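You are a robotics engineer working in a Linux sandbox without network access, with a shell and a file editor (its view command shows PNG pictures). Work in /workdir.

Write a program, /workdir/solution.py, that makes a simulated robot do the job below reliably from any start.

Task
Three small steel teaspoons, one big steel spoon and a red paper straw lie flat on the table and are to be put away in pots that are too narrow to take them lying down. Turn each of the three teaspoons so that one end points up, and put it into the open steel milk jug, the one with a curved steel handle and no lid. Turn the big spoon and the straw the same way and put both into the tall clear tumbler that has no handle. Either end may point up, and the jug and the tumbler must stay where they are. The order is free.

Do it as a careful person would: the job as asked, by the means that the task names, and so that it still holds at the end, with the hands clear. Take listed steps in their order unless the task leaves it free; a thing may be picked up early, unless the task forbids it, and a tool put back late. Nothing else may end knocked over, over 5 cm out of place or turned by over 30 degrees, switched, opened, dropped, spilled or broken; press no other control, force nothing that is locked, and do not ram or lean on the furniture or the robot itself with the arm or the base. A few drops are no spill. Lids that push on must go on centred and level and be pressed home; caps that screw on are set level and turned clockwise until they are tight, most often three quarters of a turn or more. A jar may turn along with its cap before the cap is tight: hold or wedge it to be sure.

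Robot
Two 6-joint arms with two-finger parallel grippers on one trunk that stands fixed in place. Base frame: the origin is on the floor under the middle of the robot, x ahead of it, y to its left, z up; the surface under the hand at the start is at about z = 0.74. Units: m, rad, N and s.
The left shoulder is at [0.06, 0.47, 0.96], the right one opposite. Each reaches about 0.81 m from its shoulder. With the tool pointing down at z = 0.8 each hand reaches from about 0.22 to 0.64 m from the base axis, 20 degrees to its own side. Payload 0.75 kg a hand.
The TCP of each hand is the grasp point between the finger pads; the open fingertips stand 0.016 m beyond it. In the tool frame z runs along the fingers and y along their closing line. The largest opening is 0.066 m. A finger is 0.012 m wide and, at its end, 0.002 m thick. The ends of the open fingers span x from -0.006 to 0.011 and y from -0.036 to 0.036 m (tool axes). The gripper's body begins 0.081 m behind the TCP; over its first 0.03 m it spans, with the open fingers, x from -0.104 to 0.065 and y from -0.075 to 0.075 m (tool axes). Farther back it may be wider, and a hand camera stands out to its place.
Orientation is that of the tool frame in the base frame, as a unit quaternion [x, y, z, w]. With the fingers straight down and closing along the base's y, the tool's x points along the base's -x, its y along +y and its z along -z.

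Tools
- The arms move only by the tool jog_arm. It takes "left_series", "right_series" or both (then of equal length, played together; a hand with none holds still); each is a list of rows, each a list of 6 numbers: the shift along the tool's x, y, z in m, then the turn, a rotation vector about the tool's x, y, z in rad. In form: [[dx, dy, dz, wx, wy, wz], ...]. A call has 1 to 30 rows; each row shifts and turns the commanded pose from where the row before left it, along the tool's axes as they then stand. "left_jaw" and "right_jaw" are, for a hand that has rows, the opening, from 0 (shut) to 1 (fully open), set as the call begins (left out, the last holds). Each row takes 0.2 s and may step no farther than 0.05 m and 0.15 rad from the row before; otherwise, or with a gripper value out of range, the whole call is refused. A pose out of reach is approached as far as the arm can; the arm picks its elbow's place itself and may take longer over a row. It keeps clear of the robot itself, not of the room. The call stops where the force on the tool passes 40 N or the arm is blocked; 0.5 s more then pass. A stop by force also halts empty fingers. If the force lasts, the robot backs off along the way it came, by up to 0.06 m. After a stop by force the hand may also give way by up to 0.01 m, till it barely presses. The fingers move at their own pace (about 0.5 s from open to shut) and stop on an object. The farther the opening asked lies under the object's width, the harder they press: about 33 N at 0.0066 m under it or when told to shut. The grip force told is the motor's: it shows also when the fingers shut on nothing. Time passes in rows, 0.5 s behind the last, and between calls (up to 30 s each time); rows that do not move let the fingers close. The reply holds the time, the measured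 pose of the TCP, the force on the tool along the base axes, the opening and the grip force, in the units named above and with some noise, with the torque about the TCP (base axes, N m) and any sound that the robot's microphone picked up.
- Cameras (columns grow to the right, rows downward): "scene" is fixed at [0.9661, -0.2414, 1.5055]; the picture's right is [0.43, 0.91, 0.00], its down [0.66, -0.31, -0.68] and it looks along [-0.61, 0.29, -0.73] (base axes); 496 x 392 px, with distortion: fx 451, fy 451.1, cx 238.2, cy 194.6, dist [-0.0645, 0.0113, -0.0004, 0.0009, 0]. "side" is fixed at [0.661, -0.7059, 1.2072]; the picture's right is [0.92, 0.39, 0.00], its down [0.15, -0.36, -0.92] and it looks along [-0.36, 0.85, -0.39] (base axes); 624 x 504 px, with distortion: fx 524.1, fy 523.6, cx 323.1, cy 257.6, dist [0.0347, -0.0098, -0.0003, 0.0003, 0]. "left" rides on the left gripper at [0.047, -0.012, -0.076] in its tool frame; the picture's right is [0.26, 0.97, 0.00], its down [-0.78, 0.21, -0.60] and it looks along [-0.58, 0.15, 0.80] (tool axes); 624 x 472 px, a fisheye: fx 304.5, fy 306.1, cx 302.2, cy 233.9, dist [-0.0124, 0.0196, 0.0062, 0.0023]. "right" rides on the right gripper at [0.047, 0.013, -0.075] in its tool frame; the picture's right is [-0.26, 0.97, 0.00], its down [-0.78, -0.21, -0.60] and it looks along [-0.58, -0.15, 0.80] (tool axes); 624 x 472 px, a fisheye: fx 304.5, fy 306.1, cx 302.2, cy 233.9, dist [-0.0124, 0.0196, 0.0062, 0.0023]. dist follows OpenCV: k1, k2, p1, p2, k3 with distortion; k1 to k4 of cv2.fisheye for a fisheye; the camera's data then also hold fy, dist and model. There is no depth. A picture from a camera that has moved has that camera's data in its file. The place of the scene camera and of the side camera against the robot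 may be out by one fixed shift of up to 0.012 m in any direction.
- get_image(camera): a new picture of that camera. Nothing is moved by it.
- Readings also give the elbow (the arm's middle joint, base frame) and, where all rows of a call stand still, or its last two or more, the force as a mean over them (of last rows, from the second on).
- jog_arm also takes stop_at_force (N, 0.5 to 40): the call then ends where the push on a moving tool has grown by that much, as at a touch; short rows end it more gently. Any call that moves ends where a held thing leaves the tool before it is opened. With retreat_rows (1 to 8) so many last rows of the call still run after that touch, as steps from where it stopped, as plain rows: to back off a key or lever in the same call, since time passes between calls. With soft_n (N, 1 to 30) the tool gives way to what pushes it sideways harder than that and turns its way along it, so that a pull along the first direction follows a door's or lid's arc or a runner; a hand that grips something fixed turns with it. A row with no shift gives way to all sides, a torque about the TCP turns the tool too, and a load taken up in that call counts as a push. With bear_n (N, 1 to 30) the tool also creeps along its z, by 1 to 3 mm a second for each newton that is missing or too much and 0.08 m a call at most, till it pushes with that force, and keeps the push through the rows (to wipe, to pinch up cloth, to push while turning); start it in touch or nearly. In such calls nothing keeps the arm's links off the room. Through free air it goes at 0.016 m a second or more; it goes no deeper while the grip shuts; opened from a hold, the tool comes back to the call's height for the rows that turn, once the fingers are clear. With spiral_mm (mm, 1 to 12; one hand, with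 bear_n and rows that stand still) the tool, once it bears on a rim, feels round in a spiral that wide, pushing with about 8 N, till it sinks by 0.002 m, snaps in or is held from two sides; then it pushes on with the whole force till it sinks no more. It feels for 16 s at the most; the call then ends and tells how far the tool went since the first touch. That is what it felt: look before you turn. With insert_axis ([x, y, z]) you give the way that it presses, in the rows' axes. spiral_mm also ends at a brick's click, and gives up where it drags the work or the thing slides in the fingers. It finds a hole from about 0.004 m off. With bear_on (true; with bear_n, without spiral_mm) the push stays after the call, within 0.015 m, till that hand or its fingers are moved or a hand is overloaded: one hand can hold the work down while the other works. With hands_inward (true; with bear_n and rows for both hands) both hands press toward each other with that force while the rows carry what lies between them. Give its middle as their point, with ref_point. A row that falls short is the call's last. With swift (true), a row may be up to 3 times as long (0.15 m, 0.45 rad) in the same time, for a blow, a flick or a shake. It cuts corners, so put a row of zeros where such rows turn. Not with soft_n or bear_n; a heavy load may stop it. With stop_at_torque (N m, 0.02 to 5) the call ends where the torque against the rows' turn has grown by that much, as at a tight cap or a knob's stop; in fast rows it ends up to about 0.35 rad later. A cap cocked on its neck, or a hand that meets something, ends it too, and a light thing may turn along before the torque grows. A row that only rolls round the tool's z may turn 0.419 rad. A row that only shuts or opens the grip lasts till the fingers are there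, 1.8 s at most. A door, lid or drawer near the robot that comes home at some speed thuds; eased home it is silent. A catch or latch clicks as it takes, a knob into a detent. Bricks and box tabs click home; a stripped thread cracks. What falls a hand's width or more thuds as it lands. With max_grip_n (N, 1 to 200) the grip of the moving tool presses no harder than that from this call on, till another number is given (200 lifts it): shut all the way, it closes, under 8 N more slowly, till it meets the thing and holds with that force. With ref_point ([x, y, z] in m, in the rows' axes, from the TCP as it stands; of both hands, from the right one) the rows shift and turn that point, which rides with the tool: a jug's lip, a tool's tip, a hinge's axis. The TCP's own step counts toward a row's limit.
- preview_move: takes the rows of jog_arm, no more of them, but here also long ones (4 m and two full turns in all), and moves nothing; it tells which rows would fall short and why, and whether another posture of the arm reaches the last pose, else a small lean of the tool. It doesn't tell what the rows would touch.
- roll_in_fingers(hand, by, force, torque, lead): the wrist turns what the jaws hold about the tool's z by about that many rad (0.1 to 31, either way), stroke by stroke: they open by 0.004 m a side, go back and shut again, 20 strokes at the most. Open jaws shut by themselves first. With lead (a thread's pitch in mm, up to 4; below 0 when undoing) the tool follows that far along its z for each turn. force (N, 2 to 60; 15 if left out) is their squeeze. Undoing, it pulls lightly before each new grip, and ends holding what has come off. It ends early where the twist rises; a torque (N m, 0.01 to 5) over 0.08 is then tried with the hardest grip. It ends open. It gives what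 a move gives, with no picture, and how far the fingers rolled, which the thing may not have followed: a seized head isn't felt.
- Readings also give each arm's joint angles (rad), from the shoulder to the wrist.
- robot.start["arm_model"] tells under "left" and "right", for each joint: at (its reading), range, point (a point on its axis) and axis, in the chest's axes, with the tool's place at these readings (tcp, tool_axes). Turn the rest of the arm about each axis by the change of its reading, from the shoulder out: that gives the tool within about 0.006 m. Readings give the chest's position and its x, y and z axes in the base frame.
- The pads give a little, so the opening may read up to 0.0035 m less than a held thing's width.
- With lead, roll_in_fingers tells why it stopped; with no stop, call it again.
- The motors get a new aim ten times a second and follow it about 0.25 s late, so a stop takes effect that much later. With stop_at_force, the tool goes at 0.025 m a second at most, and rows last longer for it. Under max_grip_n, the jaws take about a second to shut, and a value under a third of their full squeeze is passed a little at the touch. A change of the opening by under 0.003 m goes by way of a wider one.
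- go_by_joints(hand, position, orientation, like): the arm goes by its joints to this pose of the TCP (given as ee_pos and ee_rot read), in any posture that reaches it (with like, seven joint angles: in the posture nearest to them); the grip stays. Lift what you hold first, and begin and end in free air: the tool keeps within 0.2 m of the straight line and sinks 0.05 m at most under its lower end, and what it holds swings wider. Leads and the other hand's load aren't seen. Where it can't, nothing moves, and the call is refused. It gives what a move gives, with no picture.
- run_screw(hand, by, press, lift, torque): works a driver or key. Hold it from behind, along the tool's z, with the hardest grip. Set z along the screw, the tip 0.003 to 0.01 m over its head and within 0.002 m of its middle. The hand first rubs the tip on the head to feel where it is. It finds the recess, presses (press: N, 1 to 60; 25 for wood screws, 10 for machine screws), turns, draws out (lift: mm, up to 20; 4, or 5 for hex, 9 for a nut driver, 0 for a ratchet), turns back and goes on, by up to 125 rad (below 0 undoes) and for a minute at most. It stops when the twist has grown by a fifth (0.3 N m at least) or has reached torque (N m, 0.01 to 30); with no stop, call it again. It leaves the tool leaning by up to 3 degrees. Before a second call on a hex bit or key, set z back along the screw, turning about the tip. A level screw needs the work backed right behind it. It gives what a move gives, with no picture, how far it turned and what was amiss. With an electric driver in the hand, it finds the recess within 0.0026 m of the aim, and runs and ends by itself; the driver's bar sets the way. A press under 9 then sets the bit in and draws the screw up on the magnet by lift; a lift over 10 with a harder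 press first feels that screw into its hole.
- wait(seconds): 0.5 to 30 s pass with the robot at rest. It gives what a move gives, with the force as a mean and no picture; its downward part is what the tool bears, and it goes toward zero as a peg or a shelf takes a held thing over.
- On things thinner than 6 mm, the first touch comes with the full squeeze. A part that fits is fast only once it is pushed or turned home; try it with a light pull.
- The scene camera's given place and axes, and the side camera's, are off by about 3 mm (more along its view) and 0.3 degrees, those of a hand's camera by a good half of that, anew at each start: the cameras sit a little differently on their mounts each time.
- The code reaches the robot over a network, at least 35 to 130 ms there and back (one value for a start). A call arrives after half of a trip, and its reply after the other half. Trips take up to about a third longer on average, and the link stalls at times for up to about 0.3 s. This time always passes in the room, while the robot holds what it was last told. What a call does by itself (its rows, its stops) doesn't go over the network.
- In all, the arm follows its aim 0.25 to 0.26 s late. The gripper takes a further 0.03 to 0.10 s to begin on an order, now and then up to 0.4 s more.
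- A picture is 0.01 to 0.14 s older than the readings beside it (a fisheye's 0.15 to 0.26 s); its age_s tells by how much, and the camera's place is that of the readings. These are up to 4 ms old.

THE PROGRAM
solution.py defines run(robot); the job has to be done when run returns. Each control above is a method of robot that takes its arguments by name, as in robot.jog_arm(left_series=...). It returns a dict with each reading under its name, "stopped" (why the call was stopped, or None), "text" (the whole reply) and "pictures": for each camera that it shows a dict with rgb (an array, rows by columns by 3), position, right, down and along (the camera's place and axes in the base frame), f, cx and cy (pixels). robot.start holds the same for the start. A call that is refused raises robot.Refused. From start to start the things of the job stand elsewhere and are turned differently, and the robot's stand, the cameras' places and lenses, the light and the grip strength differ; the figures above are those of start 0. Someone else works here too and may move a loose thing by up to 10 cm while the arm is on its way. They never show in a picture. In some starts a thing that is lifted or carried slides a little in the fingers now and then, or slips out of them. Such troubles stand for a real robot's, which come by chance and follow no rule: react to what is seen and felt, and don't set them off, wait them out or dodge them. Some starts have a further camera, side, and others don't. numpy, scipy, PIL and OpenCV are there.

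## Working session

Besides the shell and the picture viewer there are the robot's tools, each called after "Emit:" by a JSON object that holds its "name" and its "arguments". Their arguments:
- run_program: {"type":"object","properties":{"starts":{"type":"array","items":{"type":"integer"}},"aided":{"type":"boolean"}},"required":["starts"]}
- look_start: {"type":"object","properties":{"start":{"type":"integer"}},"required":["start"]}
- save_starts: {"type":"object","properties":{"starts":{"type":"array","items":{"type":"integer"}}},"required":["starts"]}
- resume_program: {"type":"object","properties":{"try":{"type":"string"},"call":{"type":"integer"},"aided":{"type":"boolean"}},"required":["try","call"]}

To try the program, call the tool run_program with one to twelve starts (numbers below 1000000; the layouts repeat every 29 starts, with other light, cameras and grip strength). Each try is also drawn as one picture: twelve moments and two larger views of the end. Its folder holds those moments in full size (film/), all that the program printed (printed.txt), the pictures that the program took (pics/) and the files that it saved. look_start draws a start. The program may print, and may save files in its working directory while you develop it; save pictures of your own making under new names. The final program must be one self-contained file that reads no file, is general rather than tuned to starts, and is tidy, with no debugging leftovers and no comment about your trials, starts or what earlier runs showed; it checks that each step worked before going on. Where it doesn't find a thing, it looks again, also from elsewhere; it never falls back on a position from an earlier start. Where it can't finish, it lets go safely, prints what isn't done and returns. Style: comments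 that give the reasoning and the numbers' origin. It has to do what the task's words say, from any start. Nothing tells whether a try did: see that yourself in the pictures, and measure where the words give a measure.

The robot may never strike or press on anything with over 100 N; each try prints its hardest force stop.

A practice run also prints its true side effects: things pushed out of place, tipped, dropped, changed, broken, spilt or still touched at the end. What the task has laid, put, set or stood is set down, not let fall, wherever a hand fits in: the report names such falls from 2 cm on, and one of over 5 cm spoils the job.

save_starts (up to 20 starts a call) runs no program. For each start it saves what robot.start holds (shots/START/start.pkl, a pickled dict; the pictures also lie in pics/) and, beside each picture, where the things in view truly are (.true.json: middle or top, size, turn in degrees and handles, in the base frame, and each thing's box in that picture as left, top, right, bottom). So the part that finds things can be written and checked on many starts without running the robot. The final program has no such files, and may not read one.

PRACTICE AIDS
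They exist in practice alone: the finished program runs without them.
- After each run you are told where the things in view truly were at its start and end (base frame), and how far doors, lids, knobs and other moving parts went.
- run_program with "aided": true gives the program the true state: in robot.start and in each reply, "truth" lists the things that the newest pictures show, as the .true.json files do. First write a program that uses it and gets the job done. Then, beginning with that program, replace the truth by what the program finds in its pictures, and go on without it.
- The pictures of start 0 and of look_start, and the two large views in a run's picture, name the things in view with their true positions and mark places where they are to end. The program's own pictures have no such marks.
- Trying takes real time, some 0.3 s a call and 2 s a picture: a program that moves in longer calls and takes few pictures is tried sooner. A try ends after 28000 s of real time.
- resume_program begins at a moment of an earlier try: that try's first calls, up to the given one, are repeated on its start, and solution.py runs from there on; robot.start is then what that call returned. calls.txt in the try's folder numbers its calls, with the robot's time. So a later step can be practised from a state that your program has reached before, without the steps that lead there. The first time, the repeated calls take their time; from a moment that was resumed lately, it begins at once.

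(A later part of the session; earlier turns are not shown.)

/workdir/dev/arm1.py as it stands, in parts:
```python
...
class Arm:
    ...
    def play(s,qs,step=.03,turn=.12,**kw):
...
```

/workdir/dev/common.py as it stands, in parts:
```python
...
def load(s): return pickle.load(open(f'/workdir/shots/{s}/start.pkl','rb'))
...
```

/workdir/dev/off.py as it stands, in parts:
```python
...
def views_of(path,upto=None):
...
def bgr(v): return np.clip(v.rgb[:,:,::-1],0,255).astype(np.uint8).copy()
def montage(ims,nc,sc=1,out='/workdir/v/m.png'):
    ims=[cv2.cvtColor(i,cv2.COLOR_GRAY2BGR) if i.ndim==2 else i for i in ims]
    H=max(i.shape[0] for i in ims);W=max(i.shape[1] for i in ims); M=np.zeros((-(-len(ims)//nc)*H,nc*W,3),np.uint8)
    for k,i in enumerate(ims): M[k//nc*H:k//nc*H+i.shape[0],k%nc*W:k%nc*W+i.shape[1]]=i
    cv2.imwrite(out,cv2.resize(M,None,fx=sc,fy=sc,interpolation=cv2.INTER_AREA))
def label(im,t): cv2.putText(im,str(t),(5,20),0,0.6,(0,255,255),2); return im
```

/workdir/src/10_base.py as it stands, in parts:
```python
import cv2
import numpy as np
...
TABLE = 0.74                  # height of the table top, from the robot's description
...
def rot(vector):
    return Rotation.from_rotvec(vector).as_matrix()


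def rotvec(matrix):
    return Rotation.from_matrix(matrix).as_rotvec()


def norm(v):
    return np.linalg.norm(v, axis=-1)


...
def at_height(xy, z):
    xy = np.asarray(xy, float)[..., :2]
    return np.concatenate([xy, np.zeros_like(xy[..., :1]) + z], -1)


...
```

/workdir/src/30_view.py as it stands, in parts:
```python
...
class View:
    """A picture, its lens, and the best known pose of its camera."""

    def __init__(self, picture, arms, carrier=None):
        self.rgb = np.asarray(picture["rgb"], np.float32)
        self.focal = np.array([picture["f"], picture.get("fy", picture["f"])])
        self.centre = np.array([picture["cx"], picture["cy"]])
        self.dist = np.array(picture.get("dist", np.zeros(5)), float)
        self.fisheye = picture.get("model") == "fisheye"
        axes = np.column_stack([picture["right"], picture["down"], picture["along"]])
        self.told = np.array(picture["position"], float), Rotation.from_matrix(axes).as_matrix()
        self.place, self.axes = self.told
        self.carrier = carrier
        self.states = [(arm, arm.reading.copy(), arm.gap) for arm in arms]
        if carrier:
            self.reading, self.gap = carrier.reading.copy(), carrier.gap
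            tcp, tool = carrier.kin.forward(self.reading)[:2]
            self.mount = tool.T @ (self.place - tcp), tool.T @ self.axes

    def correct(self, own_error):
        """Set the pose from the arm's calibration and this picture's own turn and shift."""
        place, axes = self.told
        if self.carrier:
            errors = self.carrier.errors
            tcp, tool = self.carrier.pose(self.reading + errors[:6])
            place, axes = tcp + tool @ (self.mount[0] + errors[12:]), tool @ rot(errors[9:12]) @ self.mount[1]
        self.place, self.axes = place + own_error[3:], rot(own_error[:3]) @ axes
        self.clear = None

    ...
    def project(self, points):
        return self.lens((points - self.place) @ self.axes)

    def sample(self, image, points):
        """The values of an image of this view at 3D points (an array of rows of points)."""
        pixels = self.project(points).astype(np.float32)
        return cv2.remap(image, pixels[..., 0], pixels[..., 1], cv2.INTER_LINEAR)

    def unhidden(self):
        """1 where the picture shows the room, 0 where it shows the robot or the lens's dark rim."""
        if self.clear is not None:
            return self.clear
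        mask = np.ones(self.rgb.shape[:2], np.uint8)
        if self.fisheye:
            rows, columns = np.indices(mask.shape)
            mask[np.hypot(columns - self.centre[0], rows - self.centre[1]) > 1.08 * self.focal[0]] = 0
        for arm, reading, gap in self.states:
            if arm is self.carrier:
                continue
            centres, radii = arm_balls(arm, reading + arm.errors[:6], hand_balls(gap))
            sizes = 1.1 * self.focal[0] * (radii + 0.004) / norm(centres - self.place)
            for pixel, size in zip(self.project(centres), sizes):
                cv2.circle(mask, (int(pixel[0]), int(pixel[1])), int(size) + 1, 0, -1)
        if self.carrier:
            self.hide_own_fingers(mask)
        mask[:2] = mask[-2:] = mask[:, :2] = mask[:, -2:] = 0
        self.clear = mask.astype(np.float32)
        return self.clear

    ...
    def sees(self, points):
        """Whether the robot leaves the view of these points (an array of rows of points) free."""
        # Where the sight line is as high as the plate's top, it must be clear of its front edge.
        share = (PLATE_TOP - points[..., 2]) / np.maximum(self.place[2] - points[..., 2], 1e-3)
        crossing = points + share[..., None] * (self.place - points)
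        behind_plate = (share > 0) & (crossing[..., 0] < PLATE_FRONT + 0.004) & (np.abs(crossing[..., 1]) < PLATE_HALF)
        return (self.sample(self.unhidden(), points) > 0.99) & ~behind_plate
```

```bash
cd /workdir; cat dev/off.py; cat dev/ba.py; cat dev/e3.py; cat dev/rec.py; cat dev/common.py
```

```text
"""offline helpers: rebuild views from a log"""
import sys,glob,pickle,numpy as np,cv2,time
src=''.join(open(f).read() for f in sorted(glob.glob('/workdir/src/*.py')))
exec(compile(src,'/tmp/all_src.py','exec')); open('/tmp/all_src.py','w').write(src)
np.set_printoptions(precision=3,suppress=True,linewidth=200)
class Fake:
    def __init__(s,start): s.start=start
def views_of(path,upto=None):
    L=pickle.load(open(path,'rb')); S=L[0][2]; arms=[Arm(Fake(S),h) for h in('left','right')]; by={a.name:a for a in arms}
    V=[]; T={}
    def add(r,n):
        for c,p in r['pictures'].items():
            v=View(p,arms,by.get(c)); v.cam=c; v.call=n; v.truth=r.get('truth'); v.correct(np.zeros(6)); V.append(v)
        for t in r.get('truth',[]): T.setdefault((t['name'],tuple(t['centre'])),t)
    add(S,0)
    for n,(c,kw,r) in enumerate(L[1:upto],1):
        if c=='get_image': add(r,n)
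        elif 'left_ee_pos' in r:
            for a in arms: a.note(r)
    return arms,V,list(T.values())
def bgr(v): return np.clip(v.rgb[:,:,::-1],0,255).astype(np.uint8).copy()
def montage(ims,nc,sc=1,out='/workdir/v/m.png'):
    ims=[cv2.cvtColor(i,cv2.COLOR_GRAY2BGR) if i.ndim==2 else i for i in ims]
    H=max(i.shape[0] for i in ims);W=max(i.shape[1] for i in ims); M=np.zeros((-(-len(ims)//nc)*H,nc*W,3),np.uint8)
    for k,i in enumerate(ims): M[k//nc*H:k//nc*H+i.shape[0],k%nc*W:k%nc*W+i.shape[1]]=i
    cv2.imwrite(out,cv2.resize(M,None,fx=sc,fy=sc,interpolation=cv2.INTER_AREA))
def label(im,t): cv2.putText(im,str(t),(5,20),0,0.6,(0,255,255),2); return im
import sys; sys.path.insert(0,'/workdir/dev')
from common import *
from scipy.optimize import least_squares
from scipy.sparse import lil_matrix
Z=.74; RES=.002; X0,X1,Y0,Y1=.16,.85,-.56,.6
xs=np.arange(X0,X1,RES); ys=np.arange(Y0,Y1,RES); GX,GY=np.meshgrid(xs,ys,indexing='ij'); GP=np.stack([GX,GY,GX*0+Z],-1)
def camR(p):
    R=np.array([p['right'],p['down'],p['along']]).T; u,_,v=np.linalg.svd(R); return u@v
def feat(p,R,C):
    rgb=cv2.GaussianBlur(p['rgb'].astype(np.float32),(0,0),.7)
    r,g,b=rgb[...,0],rgb[...,1],rgb[...,2]
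    wood=((r-b)/(r+b+10)>.12)
    ok=(wood|(g>130)).astype(np.uint8)
    ok=cv2.erode(ok,np.ones((5,5),np.uint8)).astype(np.float32)
    uv=project(p,GP,R,C).astype(np.float32)
    front=((GP-C)@R[:,2]>0.02)&((C[2]-Z)/np.linalg.norm(GP-C,axis=-1)>.3)
    G=cv2.remap(np.log(r+g+10),uv[...,0],uv[...,1],cv2.INTER_LINEAR)
    M=cv2.remap(ok,uv[...,0],uv[...,1],cv2.INTER_LINEAR)*front
    M=(M>.99).astype(np.float32)
    bl=lambda a,s:cv2.GaussianBlur(a*M,(0,0),s)/(cv2.GaussianBlur(M,(0,0),s)+1e-4)
    h=np.tanh((bl(G,.7)-bl(G,4))/.04)*M
    return h.astype(np.float32),M
def match(A,B,S,W=20):
    out=[]
    for i in range(W+S,len(xs)-W-S,W):
        for j in range(W+S,len(ys)-W-S,W):
            if A[1][i-W:i+W+1,j-W:j+W+1].mean()<.75 or B[1][i-W:i+W+1,j-W:j+W+1].mean()<.75: continue
            c=cv2.matchTemplate(B[0][i-W-S:i+W+S+1,j-W-S:j+W+S+1],A[0][i-W:i+W+1,j-W:j+W+1],cv2.TM_CCOEFF_NORMED)
            a,b=np.unravel_index(c.argmax(),c.shape)
            if c[a,b]<.45 or min(a,b)==0 or max(a,b)==2*S: continue
            g=np.array([c[a+1,b]-c[a-1,b],c[a,b+1]-c[a,b-1]])/2
            hxy=(c[a+1,b+1]+c[a-1,b-1]-c[a+1,b-1]-c[a-1,b+1])/4
            H=-np.array([[c[a+1,b]+c[a-1,b]-2*c[a,b],hxy],[hxy,c[a,b+1]+c[a,b-1]-2*c[a,b]]])
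            w,v=np.linalg.eigh(H)
            if w[0]<=1e-4: continue
            d=np.clip(np.linalg.solve(H,g),-1,1)+[a-S,b-S]
            Wt=(v*np.sqrt(w/(1.05-c[a,b]))).T/RES*3
            out.append((xs[i],ys[j],xs[i]+d[0]*RES,ys[j]+d[1]*RES,*Wt.ravel()))
    return np.array(out).reshape(-1,8)
def ba(P,fixed,verbose=True):
    n=len(P); R0=np.array([camR(p) for p in P]); C0=np.array([p['position'] for p in P]); x=np.zeros((n,6))
    pose=lambda x:(Rot.from_rotvec(x[:,:3]).as_matrix()@R0,C0+x[:,3:])
    sig=np.array([[.005]*3+[.006]*3 if f else [.06]*3+[.015]*3 for f in fixed])
    for S in (14,8,4):
        R,C=pose(x); F=[feat(p,R[i],C[i]) for i,p in enumerate(P)]
        I,J,DA,DB,WT=[],[],[],[],[]
        for i in range(n):
            for j in range(i):
                m=match(F[i],F[j],S)
                if len(m)<3: continue
                I+=[i]*len(m); J+=[j]*len(m)
                DA.append((np.c_[m[:,:2],m[:,0]*0+Z]-C[i])@R[i]); DB.append((np.c_[m[:,2:4],m[:,0]*0+Z]-C[j])@R[j]); WT.append(m[:,4:].reshape(-1,2,2))
        I,J=np.array(I),np.array(J); DA,DB,WT=map(np.concatenate,(DA,DB,WT))
        def hit(R,C,I,D):
            d=np.einsum('nij,nj->ni',R[I],D); t=(Z-C[I,2])/d[:,2]; r=d*t[:,None]
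            Pm=np.zeros((len(I),2,3)); Pm[:,0,0]=Pm[:,1,1]=1; Pm[:,:,2]=-d[:,:2]/d[:,2:]
            K=np.stack([np.cross(np.eye(3)[k],r) for k in range(3)],-1)
            return (C[I]+r)[:,:2],np.concatenate([Pm@K,Pm],-1)
        for it in range(25):
            R,C=pose(x); a,Ja=hit(R,C,I,DA); b,Jb=hit(R,C,J,DB)
            e=np.einsum('nij,nj->ni',WT,a-b); sc=max(1,10*.7**it) if S==14 else max(1,3*.7**it)
            w=1/(1+(e**2).sum(1)/sc**2)
            Jm=np.zeros((len(I),2,n,6)); k=np.arange(len(I)); Jm[k,:,I]=WT@Ja; Jm[k,:,J]=-WT@Jb
            Jm=(Jm*np.sqrt(w)[:,None,None,None]).reshape(-1,n*6); ee=(e*np.sqrt(w)[:,None]).ravel()
            H=Jm.T@Jm*.2+np.diag(1/sig.ravel()**2); x=x-np.linalg.solve(H,Jm.T@ee*.2+(x/sig**2).ravel()).reshape(n,6)
        if verbose: print(S,len(I),'inl',(w>.3).mean(),np.median(np.abs(a-b),0))
    sd=np.sqrt(np.diag(np.linalg.inv(H))).reshape(n,6)
    return pose(x),x,sd,np.bincount(np.r_[I,J],np.r_[w,w],n)
if __name__=='__main__':
    L=pickle.load(open(sys.argv[1],'rb')); S=L[0][1]
    P=[S['pictures'][c] for c in('scene','side','left','right')]; meta=[None,None,('left',S),('right',S)]
    for t,r in L:
        if t[0]=='go': last=r
        if t[0]=='img' and t!='img': P.append(r['pictures'][t[1]]); meta.append((t[1],last))
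    (R,C),x,sd,cnt=ba(P,[m is None for m in meta])
    np.set_printoptions(precision=1,suppress=True,linewidth=200)
    out=[]
    for i,m in enumerate(meta):
        if m is None: print('fix',np.degrees(x[i,:3]),x[i,3:]*1000); continue
        h,r=m; t=np.array(r[h+'_ee_pos']); dt=C[i]+Rot.from_rotvec(x[i,:3]).apply(t-P[i]['position'])-t
        print(h,int(cnt[i]),'rot',np.degrees(x[i,:3]),'tcp',dt*1000,'sd',np.degrees(sd[i,:3]),sd[i,3:]*1000,r[h+'_joint angles'])
        out.append((h,r[h+'_joint angles'],x[i,:3],dt,sd[i],r[h+'_wrist_force'],r[h+'_moment']))
    pickle.dump((out,S['arm_model'],P,R,C),open(sys.argv[1].replace('log','ba'),'wb'))

def survey_poses(side):
    r=np.radians
    return [((.27,.10*side,1.02),tool_frame(r(-25*side),r(-10))),
            ((.42,.14*side,1.04),tool_frame(r(-25*side),r(10))),
            ((.54,.15*side,1.04),tool_frame(r(-45*side),r(20))),
            ((.45,.28*side,0.96),tool_frame(r(-90*side),r(15))),
            ((.47,.18*side,1.00),hanging_frame(r(-5*side),r(35))),
            ((.36,.22*side,0.94),tool_frame(r(40*side),r(10))),
            ((.27,.36*side,1.04),tool_frame(0,r(-10)))]
def run(robot):
    arms=[Arm(robot,h) for h in('left','right')]
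    def go(a,p,R):
        q=a.posture(np.array(p),R); a.follow(a.sweep(a.goal,q)); print(a.name,np.degrees(q).round(),((a.pose()[0]-p)*1000).round(1),np.degrees(a.q-q).round(1))
    go(arms[1],*survey_poses(-1)[-1])
    for a in arms:
        for p,R in survey_poses(a.side):
            go(a,p,R); robot.get_image(camera=a.name)
    for c in('scene','side'): robot.get_image(camera=c)


import pickle, time
LOG = []
class Recorder:
    def __init__(s, robot): s._r = robot; s.start = robot.start; s.Refused = robot.Refused; LOG.append(('start', {}, robot.start))
    def __getattr__(s, n):
        f = getattr(s._r, n)
        def g(**kw):
            r = f(**kw); LOG.append((n, kw, r)); return r
        return g
_run = run
def run(robot):
    t = time.process_time()
    try: _run(Recorder(robot))
    finally:
        print('cpu', round(time.process_time() - t, 1)); pickle.dump(LOG, open('log.pkl', 'wb'))
import json,glob,pickle,numpy as np,cv2
from scipy.spatial.transform import Rotation as Rot
def load(s): return pickle.load(open(f'/workdir/shots/{s}/start.pkl','rb'))
def truth(s):
    T={}
    for f in sorted(glob.glob(f'/workdir/shots/{s}/pics/*.true.json')):
        for t in json.load(open(f))['things']:
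            T.setdefault((t['name'],tuple(t['centre'])),t)
    return list(T.values())
def project(p,P,R=None,C=None):
    if R is None: R=np.array([p['right'],p['down'],p['along']]).T
    if C is None: C=np.array(p['position'])
    X=(np.asarray(P,float)-C)@R
    d=p.get('dist',[0]*5); fx=p['f']; fy=p.get('fy',fx)
    if p.get('model')=='fisheye':
        r=np.hypot(X[...,0],X[...,1])+1e-12; th=np.arctan2(r,X[...,2]); t2=th*th
        td=th*(1+t2*(d[0]+t2*(d[1]+t2*(d[2]+t2*d[3]))))
        x=X[...,0]/r*td; y=X[...,1]/r*td
    else:
        x=X[...,0]/X[...,2]; y=X[...,1]/X[...,2]; r2=x*x+y*y
        k=1+r2*(d[0]+r2*(d[1]+r2*d[4]))
        x,y=x*k+2*d[2]*x*y+d[3]*(r2+2*x*x), y*k+d[2]*(r2+2*y*y)+2*d[3]*x*y
    return np.stack([fx*x+p['cx'],fy*y+p['cy']],-1)
def ortho(p,z,x0=0.1,x1=0.9,y0=-0.5,y1=0.5,res=0.001,R=None,C=None):
    xs=np.arange(x0,x1,res); ys=np.arange(y0,y1,res)
    X,Y=np.meshgrid(xs,ys,indexing='ij')
    uv=project(p,np.stack([X,Y,X*0+z],-1),R,C).astype(np.float32)
    return cv2.remap(p['rgb'],uv[...,0],uv[...,1],cv2.INTER_CUBIC)
```

```bash
cd /workdir; python3 - <<'E'
import sys; sys.path.insert(0,'dev')
from off import *
arms,V,T=views_of('runs/005_start11/log.pkl')
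montage([label(bgr(V[i]),f'{i} {V[i].cam}') for i in (0,3,2,1,4,5,7,8,18)],3,0.85)
for t in T: print(t['name'],t['centre'],t.get('size'),t.get('turn',t.get('yaw')))
print(T[0].keys())
E
```

```text
teaspoon [0.329, 0.012, 0.747] [0.14, 0.029, 0.014] -2.0
steel milk jug [0.478, 0.08, 0.795] [0.125, 0.086, 0.11] 0.0
teaspoon [0.301, 0.08, 0.747] [0.14, 0.029, 0.014] 13.0
teaspoon [0.339, 0.213, 0.747] [0.14, 0.029, 0.014] -44.0
dessert spoon [0.242, -0.101, 0.749] [0.189, 0.039, 0.018] 14.0
tall tumbler [0.488, -0.054, 0.798] [0.078, 0.076, 0.115] -156.0
paper straw [0.334, -0.272, 0.743] [0.197, 0.006, 0.006] -29.0
frother switch [0.475, -0.36, 0.769] None None
battery milk frother [0.475, -0.349, 0.753] [0.127, 0.03, 0.026] -90.0
frother whisk [0.475, -0.48, 0.753] None None
coffee funnel basket [0.692, 0.304, 0.8] [0.055, 0.055, 0.058] -33.0
jar lid [0.681, 0.408, 0.863] [0.088, 0.088, 0.017] 8.0
wooden grounds cup [0.687, 0.301, 0.778] [0.092, 0.092, 0.075] -70.0
moka pot lid [0.81, 0.04, 0.836] None None
striped tea towel [0.734, 0.279, 0.741] None None
coffee bean jar [0.681, 0.408, 0.805] [0.097, 0.097, 0.128] 8.0
moka boiler [0.809, 0.289, 0.772] [0.08, 0.073, 0.063] 143.0
espresso cup [0.63, -0.22, 0.768] [0.084, 0.06, 0.056] -120.0
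measuring jug [0.83, -0.21, 0.812] [0.173, 0.12, 0.145] -150.0
moka pot top [0.8, 0.023, 0.787] [0.12, 0.081, 0.094] 60.0
trivet [0.65, -0.515, 0.747] [0.144, 0.144, 0.014] -90.0
hot plate dial [0.776, -0.46, 0.772] None None
dict_keys(['name', 'centre', 'size', 'yaw', 'tilt', 'foot_top_z', 'handles'])
```

View /workdir/v/m.png

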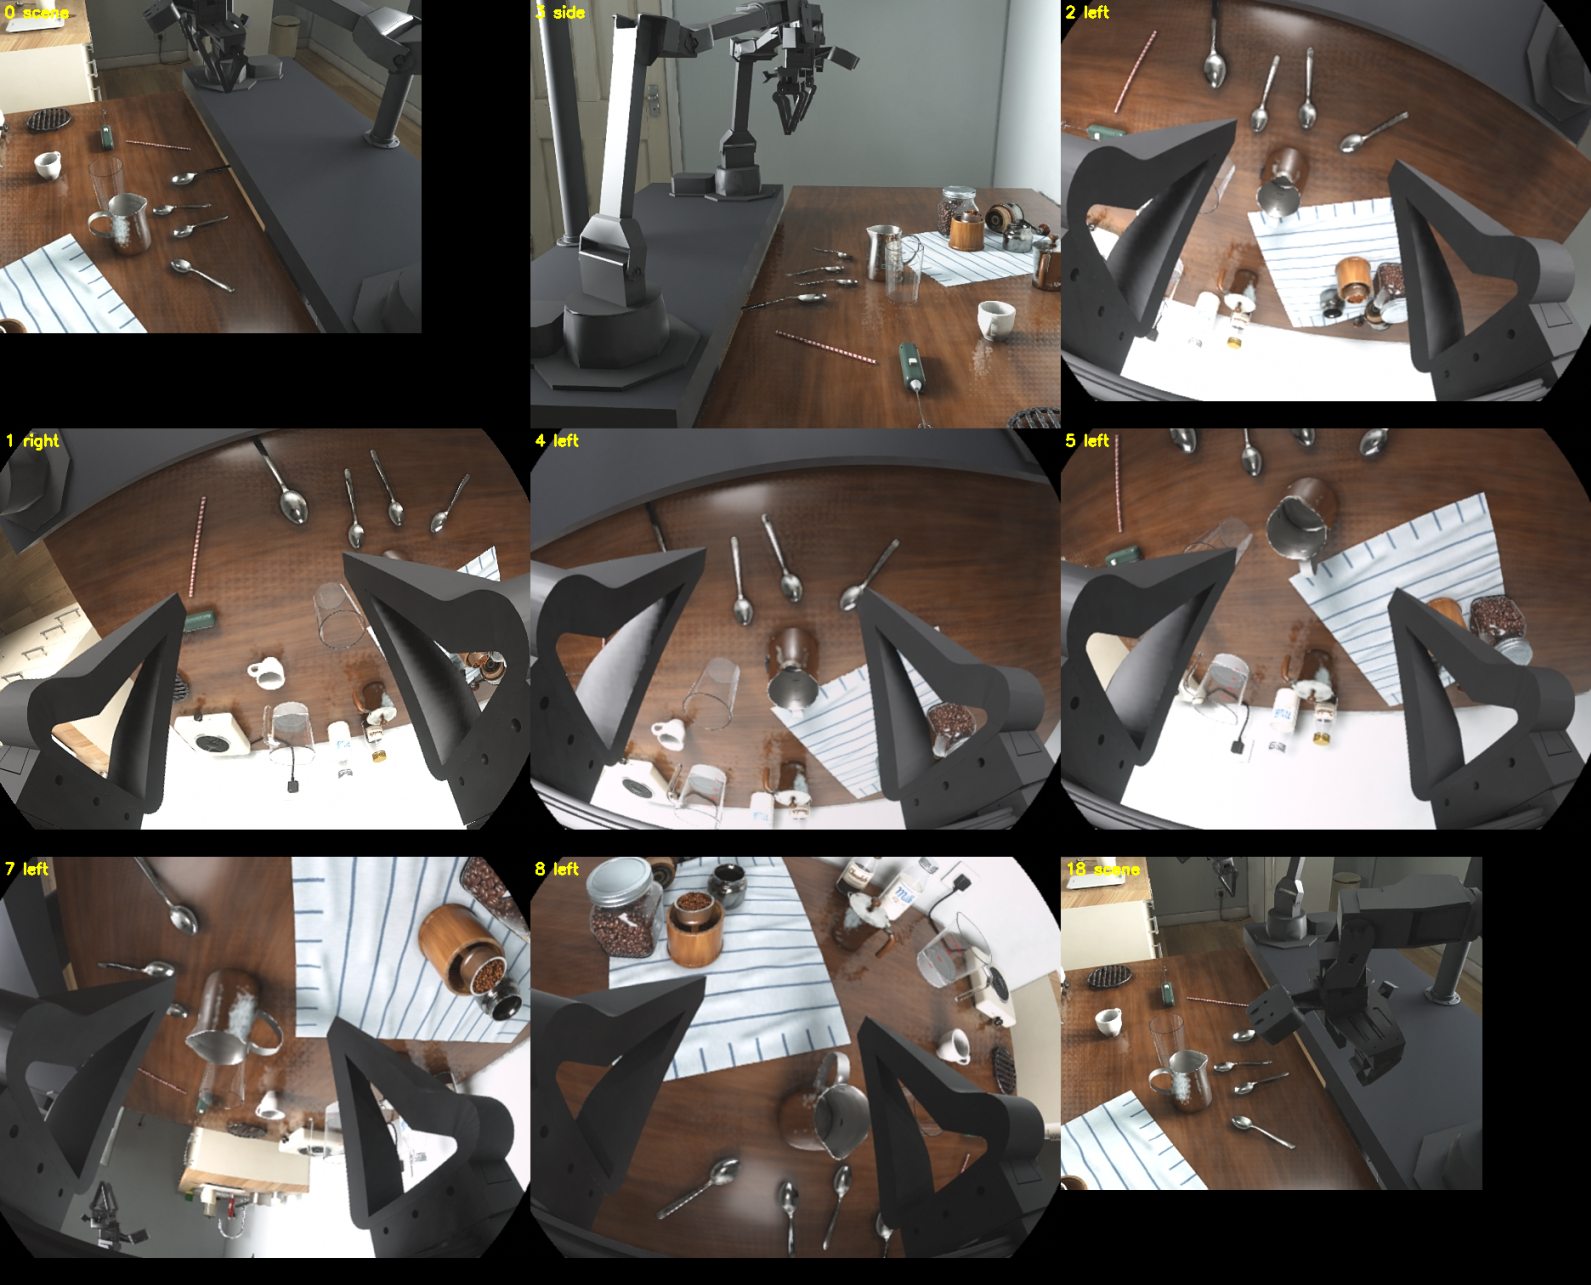

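```bash
cd /workdir; python3 - <<'E'
s=open('src/30_view.py').read()
s=s.replace('''    def __init__(self, picture, arms, carrier=None):
''','''    def __init__(self, picture, arms, carrier, error):
''')
s=s.replace('''        self.place, self.axes = self.told
        self.carrier = carrier
''','''        self.carrier, self.error = carrier, error
''')
s=s.replace('''            self.mount = tool.T @ (self.place - tcp), tool.T @ self.axes

    def correct(self, own_error):
        """Set the pose from the arm's calibration and this picture's own turn and shift."""
''','''            self.mount = tool.T @ (self.told[0] - tcp), tool.T @ self.told[1]
        self.correct()

    def correct(self):
        """Set the pose from the arm's calibration and the view's own error (a turn and a shift)."""
''')
s=s.replace("self.place, self.axes = place + own_error[3:], rot(own_error[:3]) @ axes","self.place, self.axes = place + self.error[3:], rot(self.error[:3]) @ axes")
s=s.replace("> 1.08 * self.focal[0]","> 1.1 * self.focal[0]")
open('src/30_view.py','w').write(s)
s=open('dev/off.py').read()
s=s.replace("V=[]; T={}","V=[]; T={}; fixed={}")
s=s.replace("v=View(p,arms,by.get(c)); v.cam=c; v.call=n; v.truth=r.get('truth'); v.correct(np.zeros(6)); V.append(v)","v=View(p,arms,by.get(c),np.zeros(6) if c in by else fixed.setdefault(c,np.zeros(6))); v.cam=c; v.call=n; v.truth=r.get('truth'); V.append(v)")
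open('dev/off.py','w').write(s)
E
cat > src/40_calibrate.py <<'E'


# ---------------------------------------------------------------- calibration

CELL = 0.002   # of the maps of the table; about one pixel of the fixed cameras
GRID = np.stack(np.meshgrid(np.arange(0.12, 0.82, CELL), np.arange(-0.56, 0.56, CELL), indexing="ij"), -1)


def blur(image, sigma, weight=None):
    if weight is None:
        return cv2.GaussianBlur(image, (0, 0), sigma)
    weight = weight.astype(np.float32)
    return blur(image * weight, sigma) / (blur(weight, sigma) + 1e-4)


def steepness(view, points):
    """The sine of the angle at which the view looks down on the points."""
    return (view.place[2] - points[..., 2]) / norm(points - view.place)


def grain_map(view):
    """The fine pattern of the table as seen from above, and where the view shows it."""
    points = at_height(GRID, TABLE)
    seen = view.sees(points) & (steepness(view, points) > 0.35)
    light = view.sample(np.log(blur(view.rgb[..., 0] + view.rgb[..., 1], 0.7) + 10), points)
    # Wood grain has a contrast of about 4 %; stronger edges are cut down to count no more.
    return np.tanh((blur(light, 0.7, seen) - blur(light, 4, seen)) / 0.04) * seen, seen


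def match_patches(first, second, search):
    """For patches of one grain map: their place, their place in another, and a weight matrix.

    The weight follows the shape of the correlation peak, as grain fixes only the way across it."""
    half = 20
    shared = cv2.blur((first[1] & second[1]).astype(np.float32), (2 * half + 1,) * 2)
    padded = np.pad(second[0], search)
    for i, j in np.argwhere(shared[half:-half:half, half:-half:half] > 0.75) * half:
        score = cv2.matchTemplate(padded[i:i + 2 * (half + search) + 1, j:j + 2 * (half + search) + 1],
                                  first[0][i:i + 2 * half + 1, j:j + 2 * half + 1], cv2.TM_CCOEFF_NORMED)
        a, b = np.unravel_index(score.argmax(), score.shape)
        if score[a, b] < 0.45 or min(a, b) == 0 or max(a, b) == 2 * search:
            continue
        peak = score[a - 1:a + 2, b - 1:b + 2].astype(float)
        slope = np.array([peak[2, 1] - peak[0, 1], peak[1, 2] - peak[1, 0]]) / 2
        twist = (peak[0, 2] + peak[2, 0] - peak[0, 0] - peak[2, 2]) / 4
        bend = np.array([[2 * peak[1, 1] - peak[0, 1] - peak[2, 1], twist],
                         [twist, 2 * peak[1, 1] - peak[1, 0] - peak[1, 2]]])
        sharpness, ways = np.linalg.eigh(bend)
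        if sharpness[0] > 1e-4:
            shift = np.clip(np.linalg.solve(bend, slope), -1, 1) + [a - search, b - search]
            place = GRID[i + half, j + half]
            yield place, place + CELL * shift, (ways * np.sqrt(sharpness / (1.05 - peak[1, 1]))).T * 3 / CELL


def table_hits(view, rays):
    """Where rays (camera's axes) meet the table, and how that moves with the view's error."""
    rays = rays @ view.axes.T
    rays = rays * ((TABLE - view.place[2]) / rays[:, 2:])
    by_shift = np.zeros((len(rays), 2, 3))
    by_shift[:, 0, 0] = by_shift[:, 1, 1] = 1
    by_shift[:, :, 2] = -rays[:, :2] / rays[:, 2:]
    by_turn = by_shift @ np.stack([np.cross(axis, rays) for axis in np.eye(3)], -1)
    return (view.place + rays)[:, :2], np.concatenate([by_turn, by_shift], -1)


def pose_by_arm_errors(view):
    """How a hand camera's turn and place change with each of its arm's errors."""
    place, axes, columns = view.place, view.axes, []
    for k in range(len(view.carrier.errors)):
        view.carrier.errors[k] += 1e-4
        view.correct()
        columns.append(np.r_[rotvec(view.axes @ axes.T), view.place - place] / 1e-4)
        view.carrier.errors[k] -= 1e-4
    view.correct()
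    return np.column_stack(columns)


def calibrate(views, arms):
    """Find the errors of arms and cameras that make all views agree on the table's pattern.

    This is a bundle adjustment on a plane. It returns the share of matches that agree."""
    # Expected sizes, from the robot's description: tools 2 to 6 degrees and some millimetres
    # off, hand cameras 0.2 degrees and 2 mm on their mounts, fixed ones 0.3 degrees and 12 mm.
    # What is left for the single picture of a hand is sag and play.
    unknowns = {id(arm.errors): (arm.errors, [0.025] * 6 + [0.004] * 3 + [0.003] * 3 + [0.0017] * 3)
                for arm in arms}
    for view in views:
        unknowns[id(view.error)] = view.error, [0.005] * 3 + [0.002 if view.carrier else 0.007] * 3
    ends = np.cumsum([len(values) for values, _ in unknowns.values()])
    slots = {key: slice(end - len(unknowns[key][0]), end) for key, end in zip(unknowns, ends)}
    stiffness = np.concatenate([sizes for _, sizes in unknowns.values()]) ** -2.0
    agreeing = 0.0
    for search, leniency in ((22, 20), (10, 5), (4, 2)):
        maps, pairs = [grain_map(view) for view in views], []
        for i, j in combinations(range(len(views)), 2):
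            found = [np.array(column) for column in zip(*match_patches(maps[i], maps[j], search))]
            if found and views[i].error is not views[j].error:
                rays = [(at_height(xy, TABLE) - views[k].place) @ views[k].axes for k, xy in zip((i, j), found)]
                pairs.append((i, j, rays, found[2]))
        for turn in range(14):
            chains = np.zeros((len(views), 6, ends[-1]))
            for view, chain in zip(views, chains):
                chain[:, slots[id(view.error)]] = np.eye(6)
                if view.carrier:
                    chain[:, slots[id(view.carrier.errors)]] = pose_by_arm_errors(view)
            normal = np.diag(stiffness)
            pull = stiffness * np.concatenate([values for values, _ in unknowns.values()])
            trusts = [np.zeros(1)]
            for i, j, rays, weights in pairs:
                (a, by_a), (b, by_b) = table_hits(views[i], rays[0]), table_hits(views[j], rays[1])
                misses = (weights @ (a - b)[..., None])[..., 0]
                # Tall things and reflections give false matches: trust shrinks with the miss,
                # ever more strictly. Patches overlap and pairs share views, so each counts a fifth.
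                trusts.append(1 / (1 + (norm(misses) / max(1, leniency * 0.7 ** turn)) ** 2))
                rows = (weights @ np.concatenate([by_a, -by_b], -1)).reshape(-1, 12)
                weighted, chain = rows.T * np.repeat(trusts[-1], 2) / 5, np.vstack(chains[[i, j]])
                normal += chain.T @ (weighted @ rows) @ chain
                pull += chain.T @ (weighted @ misses.ravel())
            step = np.linalg.solve(normal, pull)
            for key, (values, _) in unknowns.items():
                values -= step[slots[key]]
            for view in views:
                view.correct()
            agreeing = np.mean(np.concatenate(trusts) > 0.3)
    return agreeing
E
sed -i 's/^import cv2$/from itertools import combinations, product\n\nimport cv2/' src/10_base.py
cat > dev/t_cal.py <<'E'
import sys; sys.path.insert(0,'/workdir/dev')
from off import *
for s in sys.argv[1:]:
    arms,V,T=views_of(f'runs/005_start{s}/log.pkl'); t=time.time()
    a=calibrate(V,arms)
    print(s,'agree %.2f t %.1f'%(a,time.time()-t))
    for arm in arms:
        own=np.array([v.error for v in V if v.carrier is arm])
        print('  ',np.degrees(arm.errors[:6]).round(1),(arm.errors[6:9]*1000).round(1),np.degrees(arm.errors[9:12]).round(1),(arm.errors[12:]*1000).round(1),'own rms',np.degrees(np.sqrt((own[:,:3]**2).mean(0))).round(2),(np.sqrt((own[:,3:]**2).mean(0))*1000).round(1))
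    print('   fix',[(np.degrees(V[i].error[:3]).round(1).tolist(),(V[i].error[3:]*1000).round().tolist()) for i in(0,3)])
    pickle.dump(([a.errors for a in arms],[v.error for v in V]),open(f'runs/005_start{s}/cal.pkl','wb'))
E
OMP_NUM_THREADS=1 python3 dev/t_cal.py 1 5 6 7 10 11 > /tmp/a.txt & OMP_NUM_THREADS=1 python3 dev/t_cal.py 13 16 21 22 25 27 > /tmp/b.txt; wait; cat /tmp/a.txt /tmp/b.txt
```

```text
1 agree 0.83 t 56.9
   [ 1.3  0.4 -0.  -4.7  2.1 -0.3] [ 4.9 -1.2  1. ] [-0.1 -0.1  0. ] [-0.1 -0.6 -0.7] own rms [0.11 0.18 0.22] [1.6 0.7 0.8]
   [-0.4 -0.2 -0.1  0.4  1.8  0.9] [ 1.7  3.5 -1.5] [-0.1 -0.2  0. ] [ 1.1  1.3 -0.7] own rms [0.09 0.18 0.16] [0.9 0.9 0.8]
   fix [([-0.0, -0.4, -0.2], [-12.0, -2.0, 4.0]), ([0.6, -0.3, 0.5], [-8.0, -5.0, -7.0])]
5 agree 0.82 t 74.6
   [ 1.2 -0.4  0.6 -2.9 -0.6  2.7] [-3.3 -1.1 -0.7] [-0. -0. -0.] [ 1.2 -1.8 -2.4] own rms [0.22 0.34 0.64] [2.9 1.6 1.3]
   [-0.   0.1  0.1 -0.4  2.7  0.6] [ 3.5  1.6 -1.4] [-0.1 -0.2 -0. ] [-0.   1.3  0.2] own rms [0.1  0.25 0.28] [1.5 0.4 0.8]
   fix [([0.5, 0.1, -0.1], [-0.0, 1.0, 0.0]), ([-0.0, 0.1, -0.2], [-0.0, -2.0, 3.0])]
6 agree 0.75 t 87.8
   [ 1.2  0.2 -0.7 -2.8 -1.1  1.8] [-2.8  0.4 -1.4] [-0.2 -0.2 -0. ] [ 0.3 -0.4 -2.7] own rms [0.25 0.34 0.5 ] [3.4 1.3 1.9]
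   [ 0.9 -0.3 -0.1 -2.  -0.   3. ] [ 3.5  0.4 -2.8] [-0.2 -0.1  0. ] [-0.1  2.7 -2.1] own rms [0.25 0.61 0.82] [4.2 2.2 1.4]
   fix [([-0.0, -0.0, -0.0], [-3.0, -7.0, 3.0]), ([-0.0, -0.0, -0.2], [0.0, 4.0, 1.0])]
7 agree 0.82 t 78.8
   [ 1.3 -0.3  0.3 -3.4  0.5 -1.8] [-0.8 -0.1 -2.5] [-0.2 -0.   0. ] [-0.4 -0.5 -0. ] own rms [0.18 0.21 0.21] [1.3 0.8 0.8]
   [-0.4 -0.1  0.1  0.9  2.6  1.3] [ 2.7  2.2 -1.7] [-0.1 -0.1 -0. ] [ 0.1  2.7 -1.1] own rms [0.15 0.27 0.35] [1.7 1.  0.9]
   fix [([-0.0, 0.4, 0.1], [-3.0, -4.0, 6.0]), ([0.1, 0.1, -0.2], [-3.0, -3.0, 2.0])]
10 agree 0.83 t 81.5
   [ 0.2 -0.1  0.   0.8  0.2  0.5] [-0.4 -1.4 -0.5] [-0.  0. -0.] [ 1.1 -0.5 -1.8] own rms [0.13 0.14 0.25] [1.6 1.  1.1]
   [ 0.4 -0.3  0.6 -1.7  0.5  1.4] [ 0.6 -1.  -0.4] [ 0. -0.  0.] [-0.8  1.8 -0.8] own rms [0.16 0.38 0.26] [2.  1.3 0.9]
   fix [([0.0, -0.0, -0.1], [0.0, 4.0, 3.0]), ([-0.1, 0.3, -0.1], [-1.0, 4.0, 3.0])]
11 agree 0.82 t 75.7
   [-0.7 -1.2  0.4  4.1  0.3  2.1] [-1.8  3.4 -4.3] [ 0.1 -0.  -0. ] [-0.4  0.4 -1.9] own rms [0.37 0.52 0.63] [3.9 1.2 2. ]
   [ 0.4 -0.3  0.3 -0.5  2.   1.6] [ 1.  -2.4 -3.3] [ 0.1 -0.1  0. ] [ 0.3 -0.6  0.6] own rms [0.18 0.22 0.23] [1.4 1.1 0.7]
   fix [([0.0, -0.1, -0.2], [-1.0, -2.0, 1.0]), ([-0.3, 0.1, -0.0], [4.0, -1.0, 4.0])]
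13 agree 0.82 t 77.6
   [ 0.1 -0.7  0.4  1.4  2.4  3.7] [ 5.5  4.1 -2.7] [-0.1 -0.1 -0. ] [-1.3 -0.7 -1.4] own rms [0.34 0.42 0.9 ] [3.8 2.  1.4]
   [ 0.3 -0.4  0.2  0.7  0.4 -3.6] [-1.7 -0.7 -2.5] [ 0.1 -0.2 -0.1] [ 0.3  0.7 -0.6] own rms [0.23 0.38 0.53] [2.4 1.9 1.1]
   fix [([-0.0, -0.2, -0.1], [-4.0, -9.0, 8.0]), ([-0.1, 0.1, 0.4], [-8.0, -1.0, 3.0])]
16 agree 0.82 t 85.6
   [ 0.9 -0.1  0.2 -2.6  0.8 -0.1] [ 5.7 -3.6 -1. ] [-0.  -0.2  0. ] [-0.8 -2.2 -1.6] own rms [0.26 0.43 0.84] [3.8 1.5 1.6]
   [ 1.4 -0.3 -0.2 -3.4 -2.7  1. ] [-5.4 -0.4 -3.9] [-0.1 -0.2  0. ] [ 1.2  0.9 -1.4] own rms [0.16 0.36 0.35] [2.  0.9 1.2]
   fix [([-0.0, -0.0, 0.2], [1.0, 5.0, -1.0]), ([0.1, 0.2, 0.0], [-2.0, 7.0, 3.0])]
21 agree 0.82 t 60.2
   [ 1.   0.2  0.2 -2.6  2.1  0.7] [ 2.5 -2.3  0.3] [ 0.  -0.2 -0. ] [ 0.5  0.3 -1.2] own rms [0.14 0.26 0.42] [2.5 1.2 0.8]
   [ 1.1 -0.1  0.1 -2.1 -0.2  4.5] [-2.5 -1.1 -2.1] [-0.1 -0.   0. ] [ 0.4  3.  -1.4] own rms [0.21 0.35 0.61] [3.2 1.7 0.8]
   fix [([-0.1, 0.5, 0.1], [-2.0, 9.0, 1.0]), ([0.1, 0.2, 0.0], [2.0, 1.0, 3.0])]
22 agree 0.79 t 78.5
   [ 0.2 -0.7  0.2 -0.1  0.  -2.1] [-2.6  1.7 -6.3] [-0.1 -0.2  0. ] [ 0.7 -2.1  0.1] own rms [0.18 0.23 0.49] [2.5 1.4 1.5]
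   [ 0.4 -0.1 -0.3 -0.7  1.6  3.3] [ 0.7 -0.5 -2.5] [ 0.1 -0.1  0. ] [-0.1  1.7 -1.3] own rms [0.2  0.32 0.41] [2.5 1.6 1. ]
   fix [([-0.1, 0.0, -0.2], [4.0, 2.0, 4.0]), ([-0.1, -0.2, 0.0], [1.0, -5.0, 2.0])]
25 agree 0.81 t 71.1
   [ 0.1 -0.7  0.4  1.4 -0.4  3.8] [-1.5  3.3 -2.5] [ 0.1 -0.2 -0. ] [ 2.6 -1.7 -1.4] own rms [0.26 0.37 0.67] [2.7 1.2 1.9]
   [ 1.1 -0.3  0.4 -2.7  0.8  0.9] [ 1.1 -2.5 -0.3] [-0.1  0.1  0. ] [ 0.   1.1 -1.2] own rms [0.17 0.46 0.8 ] [4.5 2.4 1.7]
   fix [([-0.0, 0.5, -0.0], [3.0, -2.0, 5.0]), ([0.1, -0.1, -0.2], [-2.0, -1.0, 6.0])]
27 agree 0.82 t 80.1
   [ 1.6 -0.5  0.4 -4.  -0.4 -2.2] [-0.  -2.  -2.8] [ 0.1 -0.1  0. ] [-1.7 -0.6 -1.3] own rms [0.2  0.38 0.43] [2.4 1.3 1. ]
   [ 0.1 -0.5  0.5  0.9 -0.5  4. ] [ 0.6 -2.   0.6] [-0.  -0.1  0.1] [-1.   0.3 -0.8] own rms [0.12 0.36 0.43] [2.2 1.3 0.7]
   fix [([0.0, -0.2, 0.0], [-1.0, 10.0, 7.0]), ([-0.2, 0.2, 0.0], [-0.0, 3.0, 4.0])]
```

```bash
cd /workdir; cat >> dev/off.py <<'E'
def load_cal(s):
    arms,V,T=views_of(f'/workdir/runs/005_start{s}/log.pkl')
    ea,ev=pickle.load(open(f'/workdir/runs/005_start{s}/cal.pkl','rb'))
    for a,e in zip(arms,ea): a.errors[:]=e
    for v,e in zip(V,ev): v.error[:]=e
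    for v in V: v.correct()
    return arms,V,T
E
python3 - <<'E'
import sys; sys.path.insert(0,'dev')
from off import *
np.set_printoptions(precision=1,suppress=True,linewidth=200)
for s in (13,25):
    arms,V,T=load_cal(s)
    for a in arms:
        prev=None
        for v in V:
            if v.carrier is a:
                J=pose_by_arm_errors(v)[:,:6]
                W=np.diag([1/.002]*3+[1/.002]*3)
                dq=np.linalg.solve(J.T@W@W@J+np.eye(6)/.02**2,J.T@W@W@v.error)
                print(s,a.name[0],np.degrees(v.error[:3]),v.error[3:]*1000,'dq',np.degrees(dq),'q',np.degrees(v.reading).round(),'' if prev is None else np.sign(v.reading-prev).astype(int))
                prev=v.reading
E
```

```text
13 l [-0.3  0.1 -0.4] [1.1 1.5 1. ] dq [-0.3 -0.1 -0.1  0.2  0.  -0.6] q [50.  7. 80.  0. 94. 50.] 
13 l [-0.4 -0.5  0.6] [3.1 3.  2.8] dq [-0.5 -0.5  0.  -0.2 -0.1  0. ] q [58. 18. 72.  5. 97. 33.] [ 1  1 -1  1  1 -1]
13 l [ 0.2  0.8 -0.6] [-5.3 -1.7 -0.9] dq [ 0.5 -0.1  0.4  0.4  0.4 -0. ] q [44. 19. 67. -3. 83. 18.] [-1  1 -1 -1 -1 -1]
13 l [0.3 0.1 0.7] [-6.2  0.5 -0.7] dq [ 0.3 -0.7  1.1 -0.5 -0.2  1. ] q [ 32.  32.  47.   5.  80. -13.] [-1  1 -1  1 -1 -1]
13 l [ 0.2 -0.5  0.7] [ 4.5 -3.6  0.4] dq [ 0.3  0.6 -0.9 -0.4 -0.4  1. ] q [ 19.  13.  93.  16.  69. -76.] [-1 -1  1  1 -1 -1]
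13 l [-0.5  0.5  0.9] [ 0.5  2.2 -1.9] dq [-0.2  0.1  0.   0.5  0.3  0.5] q [ 48.   7. 108. -66.  38. -91.] [ 1 -1  1 -1 -1 -1]
13 l [ 0.5  0.1 -1.9] [-0.2 -0.1 -0.3] dq [ 0.2  0.3 -0.3 -0.3  0.2 -1.7] q [ 45.   8. 102. -10.  68.  89.] [-1  1 -1  1  1  1]
13 l [ 0.3 -0.3  0.3] [ 3.9 -0.7 -1.1] dq [-0.1  0.5 -0.3 -0.3 -0.4  0.2] q [ 24. -19. 112.   5.  94.  24.] [-1 -1  1  1  1 -1]
13 r [ 0.  -0.   0.3] [-1.2  3.1 -0.7] dq [ 0.3  0.4 -0.3 -0.  -0.   0.1] q [60. 15. 69.  0. 97. 60.] 
13 r [ 0.2 -0.  -0.4] [ 1.9 -3.3  0.5] dq [-0.5 -0.4  0.4  0.  -0.1 -0.1] q [58. 18. 72.  6. 98. 33.] [-1  1  1  1  1 -1]
13 r [-0.4  0.3  0.3] [-1.2 -0.5  0. ] dq [ 0.1 -0.   0.1 -0.   0.5 -0.2] q [43. 19. 67. -3. 83. 18.] [-1  1 -1 -1 -1 -1]
13 r [-0.4  0.1 -0.3] [-4.3  0.9  0.3] dq [ 0.4 -0.4  0.5 -0.5  0.1  0.6] q [ 32.  32.  47.   5.  80. -13.] [-1  1 -1  1 -1 -1]
13 r [ 0.1 -0.6 -0.2] [3.2 0.9 2.2] dq [-0.   0.1 -0.6 -0.1 -0.2  0.1] q [ 19.  13.  93.  16.  69. -76.] [-1 -1  1  1 -1 -1]
13 r [ 0.2  0.7 -0.8] [ 0.8 -1.6 -1.9] dq [-0.1  0.2 -0.   0.8  0.4  0. ] q [ 48.   7. 108. -66.  37. -91.] [ 1 -1  1 -1 -1 -1]
13 r [ 0.  -0.2  1. ] [-1.8 -0.9 -0.6] dq [ 0.1 -0.2  0.3 -0.1 -0.4 -0.8] q [ 45.   8. 102. -10.  68.  89.] [-1  1 -1  1  1  1]
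13 r [-0.1 -0.4 -0.3] [ 2.2  1.2 -0.4] dq [ 0.1  0.3 -0.3 -0.2 -0.4  0.3] q [ 23. -19. 113.   5.  93.  23.] [-1 -1  1  1  1 -1]
25 l [-0.2  0.  -0.3] [0.3 0.4 1.7] dq [-0.1 -0.  -0.2  0.1  0.2 -0.3] q [ 49.   0.  80.   0. 100.  49.] 
25 l [-0.3 -0.3  0.4] [1.5 2.2 3.8] dq [-0.3 -0.5 -0.1 -0.1  0.1  0.1] q [58. 18. 72.  6. 97. 33.] [ 1  1 -1  1 -1 -1]
25 l [ 0.1  0.6 -0.5] [-4.  -1.5 -0.7] dq [ 0.4 -0.1  0.3  0.3  0.2 -0.1] q [44. 19. 67. -3. 84. 19.] [-1  1 -1 -1 -1 -1]
25 l [0.3 0.2 0.5] [-4.4 -0.5 -0.4] dq [ 0.3 -0.4  0.7 -0.4  0.   0.8] q [ 32.  33.  47.   4.  81. -13.] [-1  1 -1  1 -1 -1]
25 l [ 0.1 -0.4  0. ] [ 2.   1.7 -1.1] dq [-0.2  0.1 -0.  -0.1 -0.4 -0.3] q [ 19.  12.  94.  16.  69. -76.] [-1 -1  1  1 -1 -1]
25 l [-0.3  0.6  0.7] [ 1.5  0.  -2.3] dq [-0.1  0.4 -0.3  0.6  0.3  0.2] q [ 48.   7. 108. -66.  38. -91.] [ 1 -1  1 -1 -1 -1]
25 l [ 0.3 -0.  -1.3] [-1.1 -0.2  0.5] dq [ 0.2  0.  -0.2 -0.2  0.2 -1.1] q [ 45.   8. 102. -11.  68.  89.] [-1  1 -1  1  1  1]
25 l [ 0.3 -0.4  0.7] [ 3.8 -1.3 -2. ] dq [-0.1  0.5 -0.2 -0.4 -0.6  0.6] q [ 24. -18. 112.   5.  94.  23.] [-1 -1  1  1  1 -1]
25 r [0.  0.1 0.4] [-1.   1.7 -1.6] dq [ 0.2  0.3 -0.1  0.1 -0.2 -0.2] q [62. 28. 55.  0. 99. 62.] 
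25 r [ 0.  -0.1 -0.5] [ 3.3 -5.1  0.7] dq [-0.7 -0.5  0.5 -0.1 -0.1 -0.2] q [58. 18. 72.  6. 97. 33.] [-1 -1  1  1 -1 -1]
25 r [-0.1  0.6  0.4] [-5.2  1.7 -2. ] dq [ 0.5 -0.1  0.6  0.3  0.1  0.2] q [44. 19. 68. -3. 83. 18.] [-1  1 -1 -1 -1 -1]
25 r [-0.4  0.3 -0.5] [-8.6  1.4  1.1] dq [ 0.6 -0.8  1.1 -0.5  0.2  1.1] q [ 32.  33.  47.   5.  80. -13.] [-1  1 -1  1 -1 -1]
25 r [-0.1 -0.7 -0.6] [5.6 1.9 3.5] dq [-0.   0.4 -1.3 -0.4  0.   0.7] q [ 19.  12.  93.  16.  69. -76.] [-1 -1  1  1 -1 -1]
25 r [-0.1  0.3 -0.7] [ 1.5 -0.8 -1. ] dq [-0.1  0.3 -0.2  0.5  0.5 -0.1] q [ 48.   7. 109. -66.  37. -91.] [ 1 -1  1 -1 -1 -1]
25 r [-0.1  0.2  1.7] [ 0.7 -2.6  0.2] dq [-0.3 -0.1  0.   0.1 -0.2 -2. ] q [ 45.   8. 102. -10.  68.  89.] [-1  1 -1  1  1  1]
25 r [-0.  -0.8 -0.9] [ 3.9  1.2 -1.1] dq [-0.2  0.3 -0.3 -0.2 -0.7  0.6] q [ 24. -19. 113.   5.  93.  23.] [-1 -1  1  1  1 -1]
```

```bash
cd /workdir; python3 - <<'E'
import sys; sys.path.insert(0,'dev')
from off import *
ims=[]
for s,idx in ((11,(19,18,9,7)),(5,(19,18))):
  arms,V,T=load_cal(s)
  for i in idx:
    v=V[i]; im=np.clip(255*(v.rgb[:,:,::-1]/255)**.6,0,255).astype(np.uint8).copy(); im=cv2.resize(im,None,fx=2,fy=2,interpolation=cv2.INTER_CUBIC)
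    for (x,z,c) in ((.18,.833,(0,0,255)),(.15,.74,(0,255,0))):
        P=np.c_[np.full(41,x),np.linspace(-.6,.6,41),np.full(41,z)]
        for p in v.project(P): cv2.circle(im,(int(p[0]*2+.5),int(p[1]*2+.5)),1,c,-1)
    c=v.project(np.array([.18,0. if i!=7 else .1,.78]))*2; x0=int(np.clip(c[0]-260,0,im.shape[1]-520)); y0=int(np.clip(c[1]-230,0,im.shape[0]-500))
    ims.append(label(im[y0:y0+500,x0:x0+520].copy(),f'{s} {i}'))
montage(ims,3)
E
```

```text
(no output)
```

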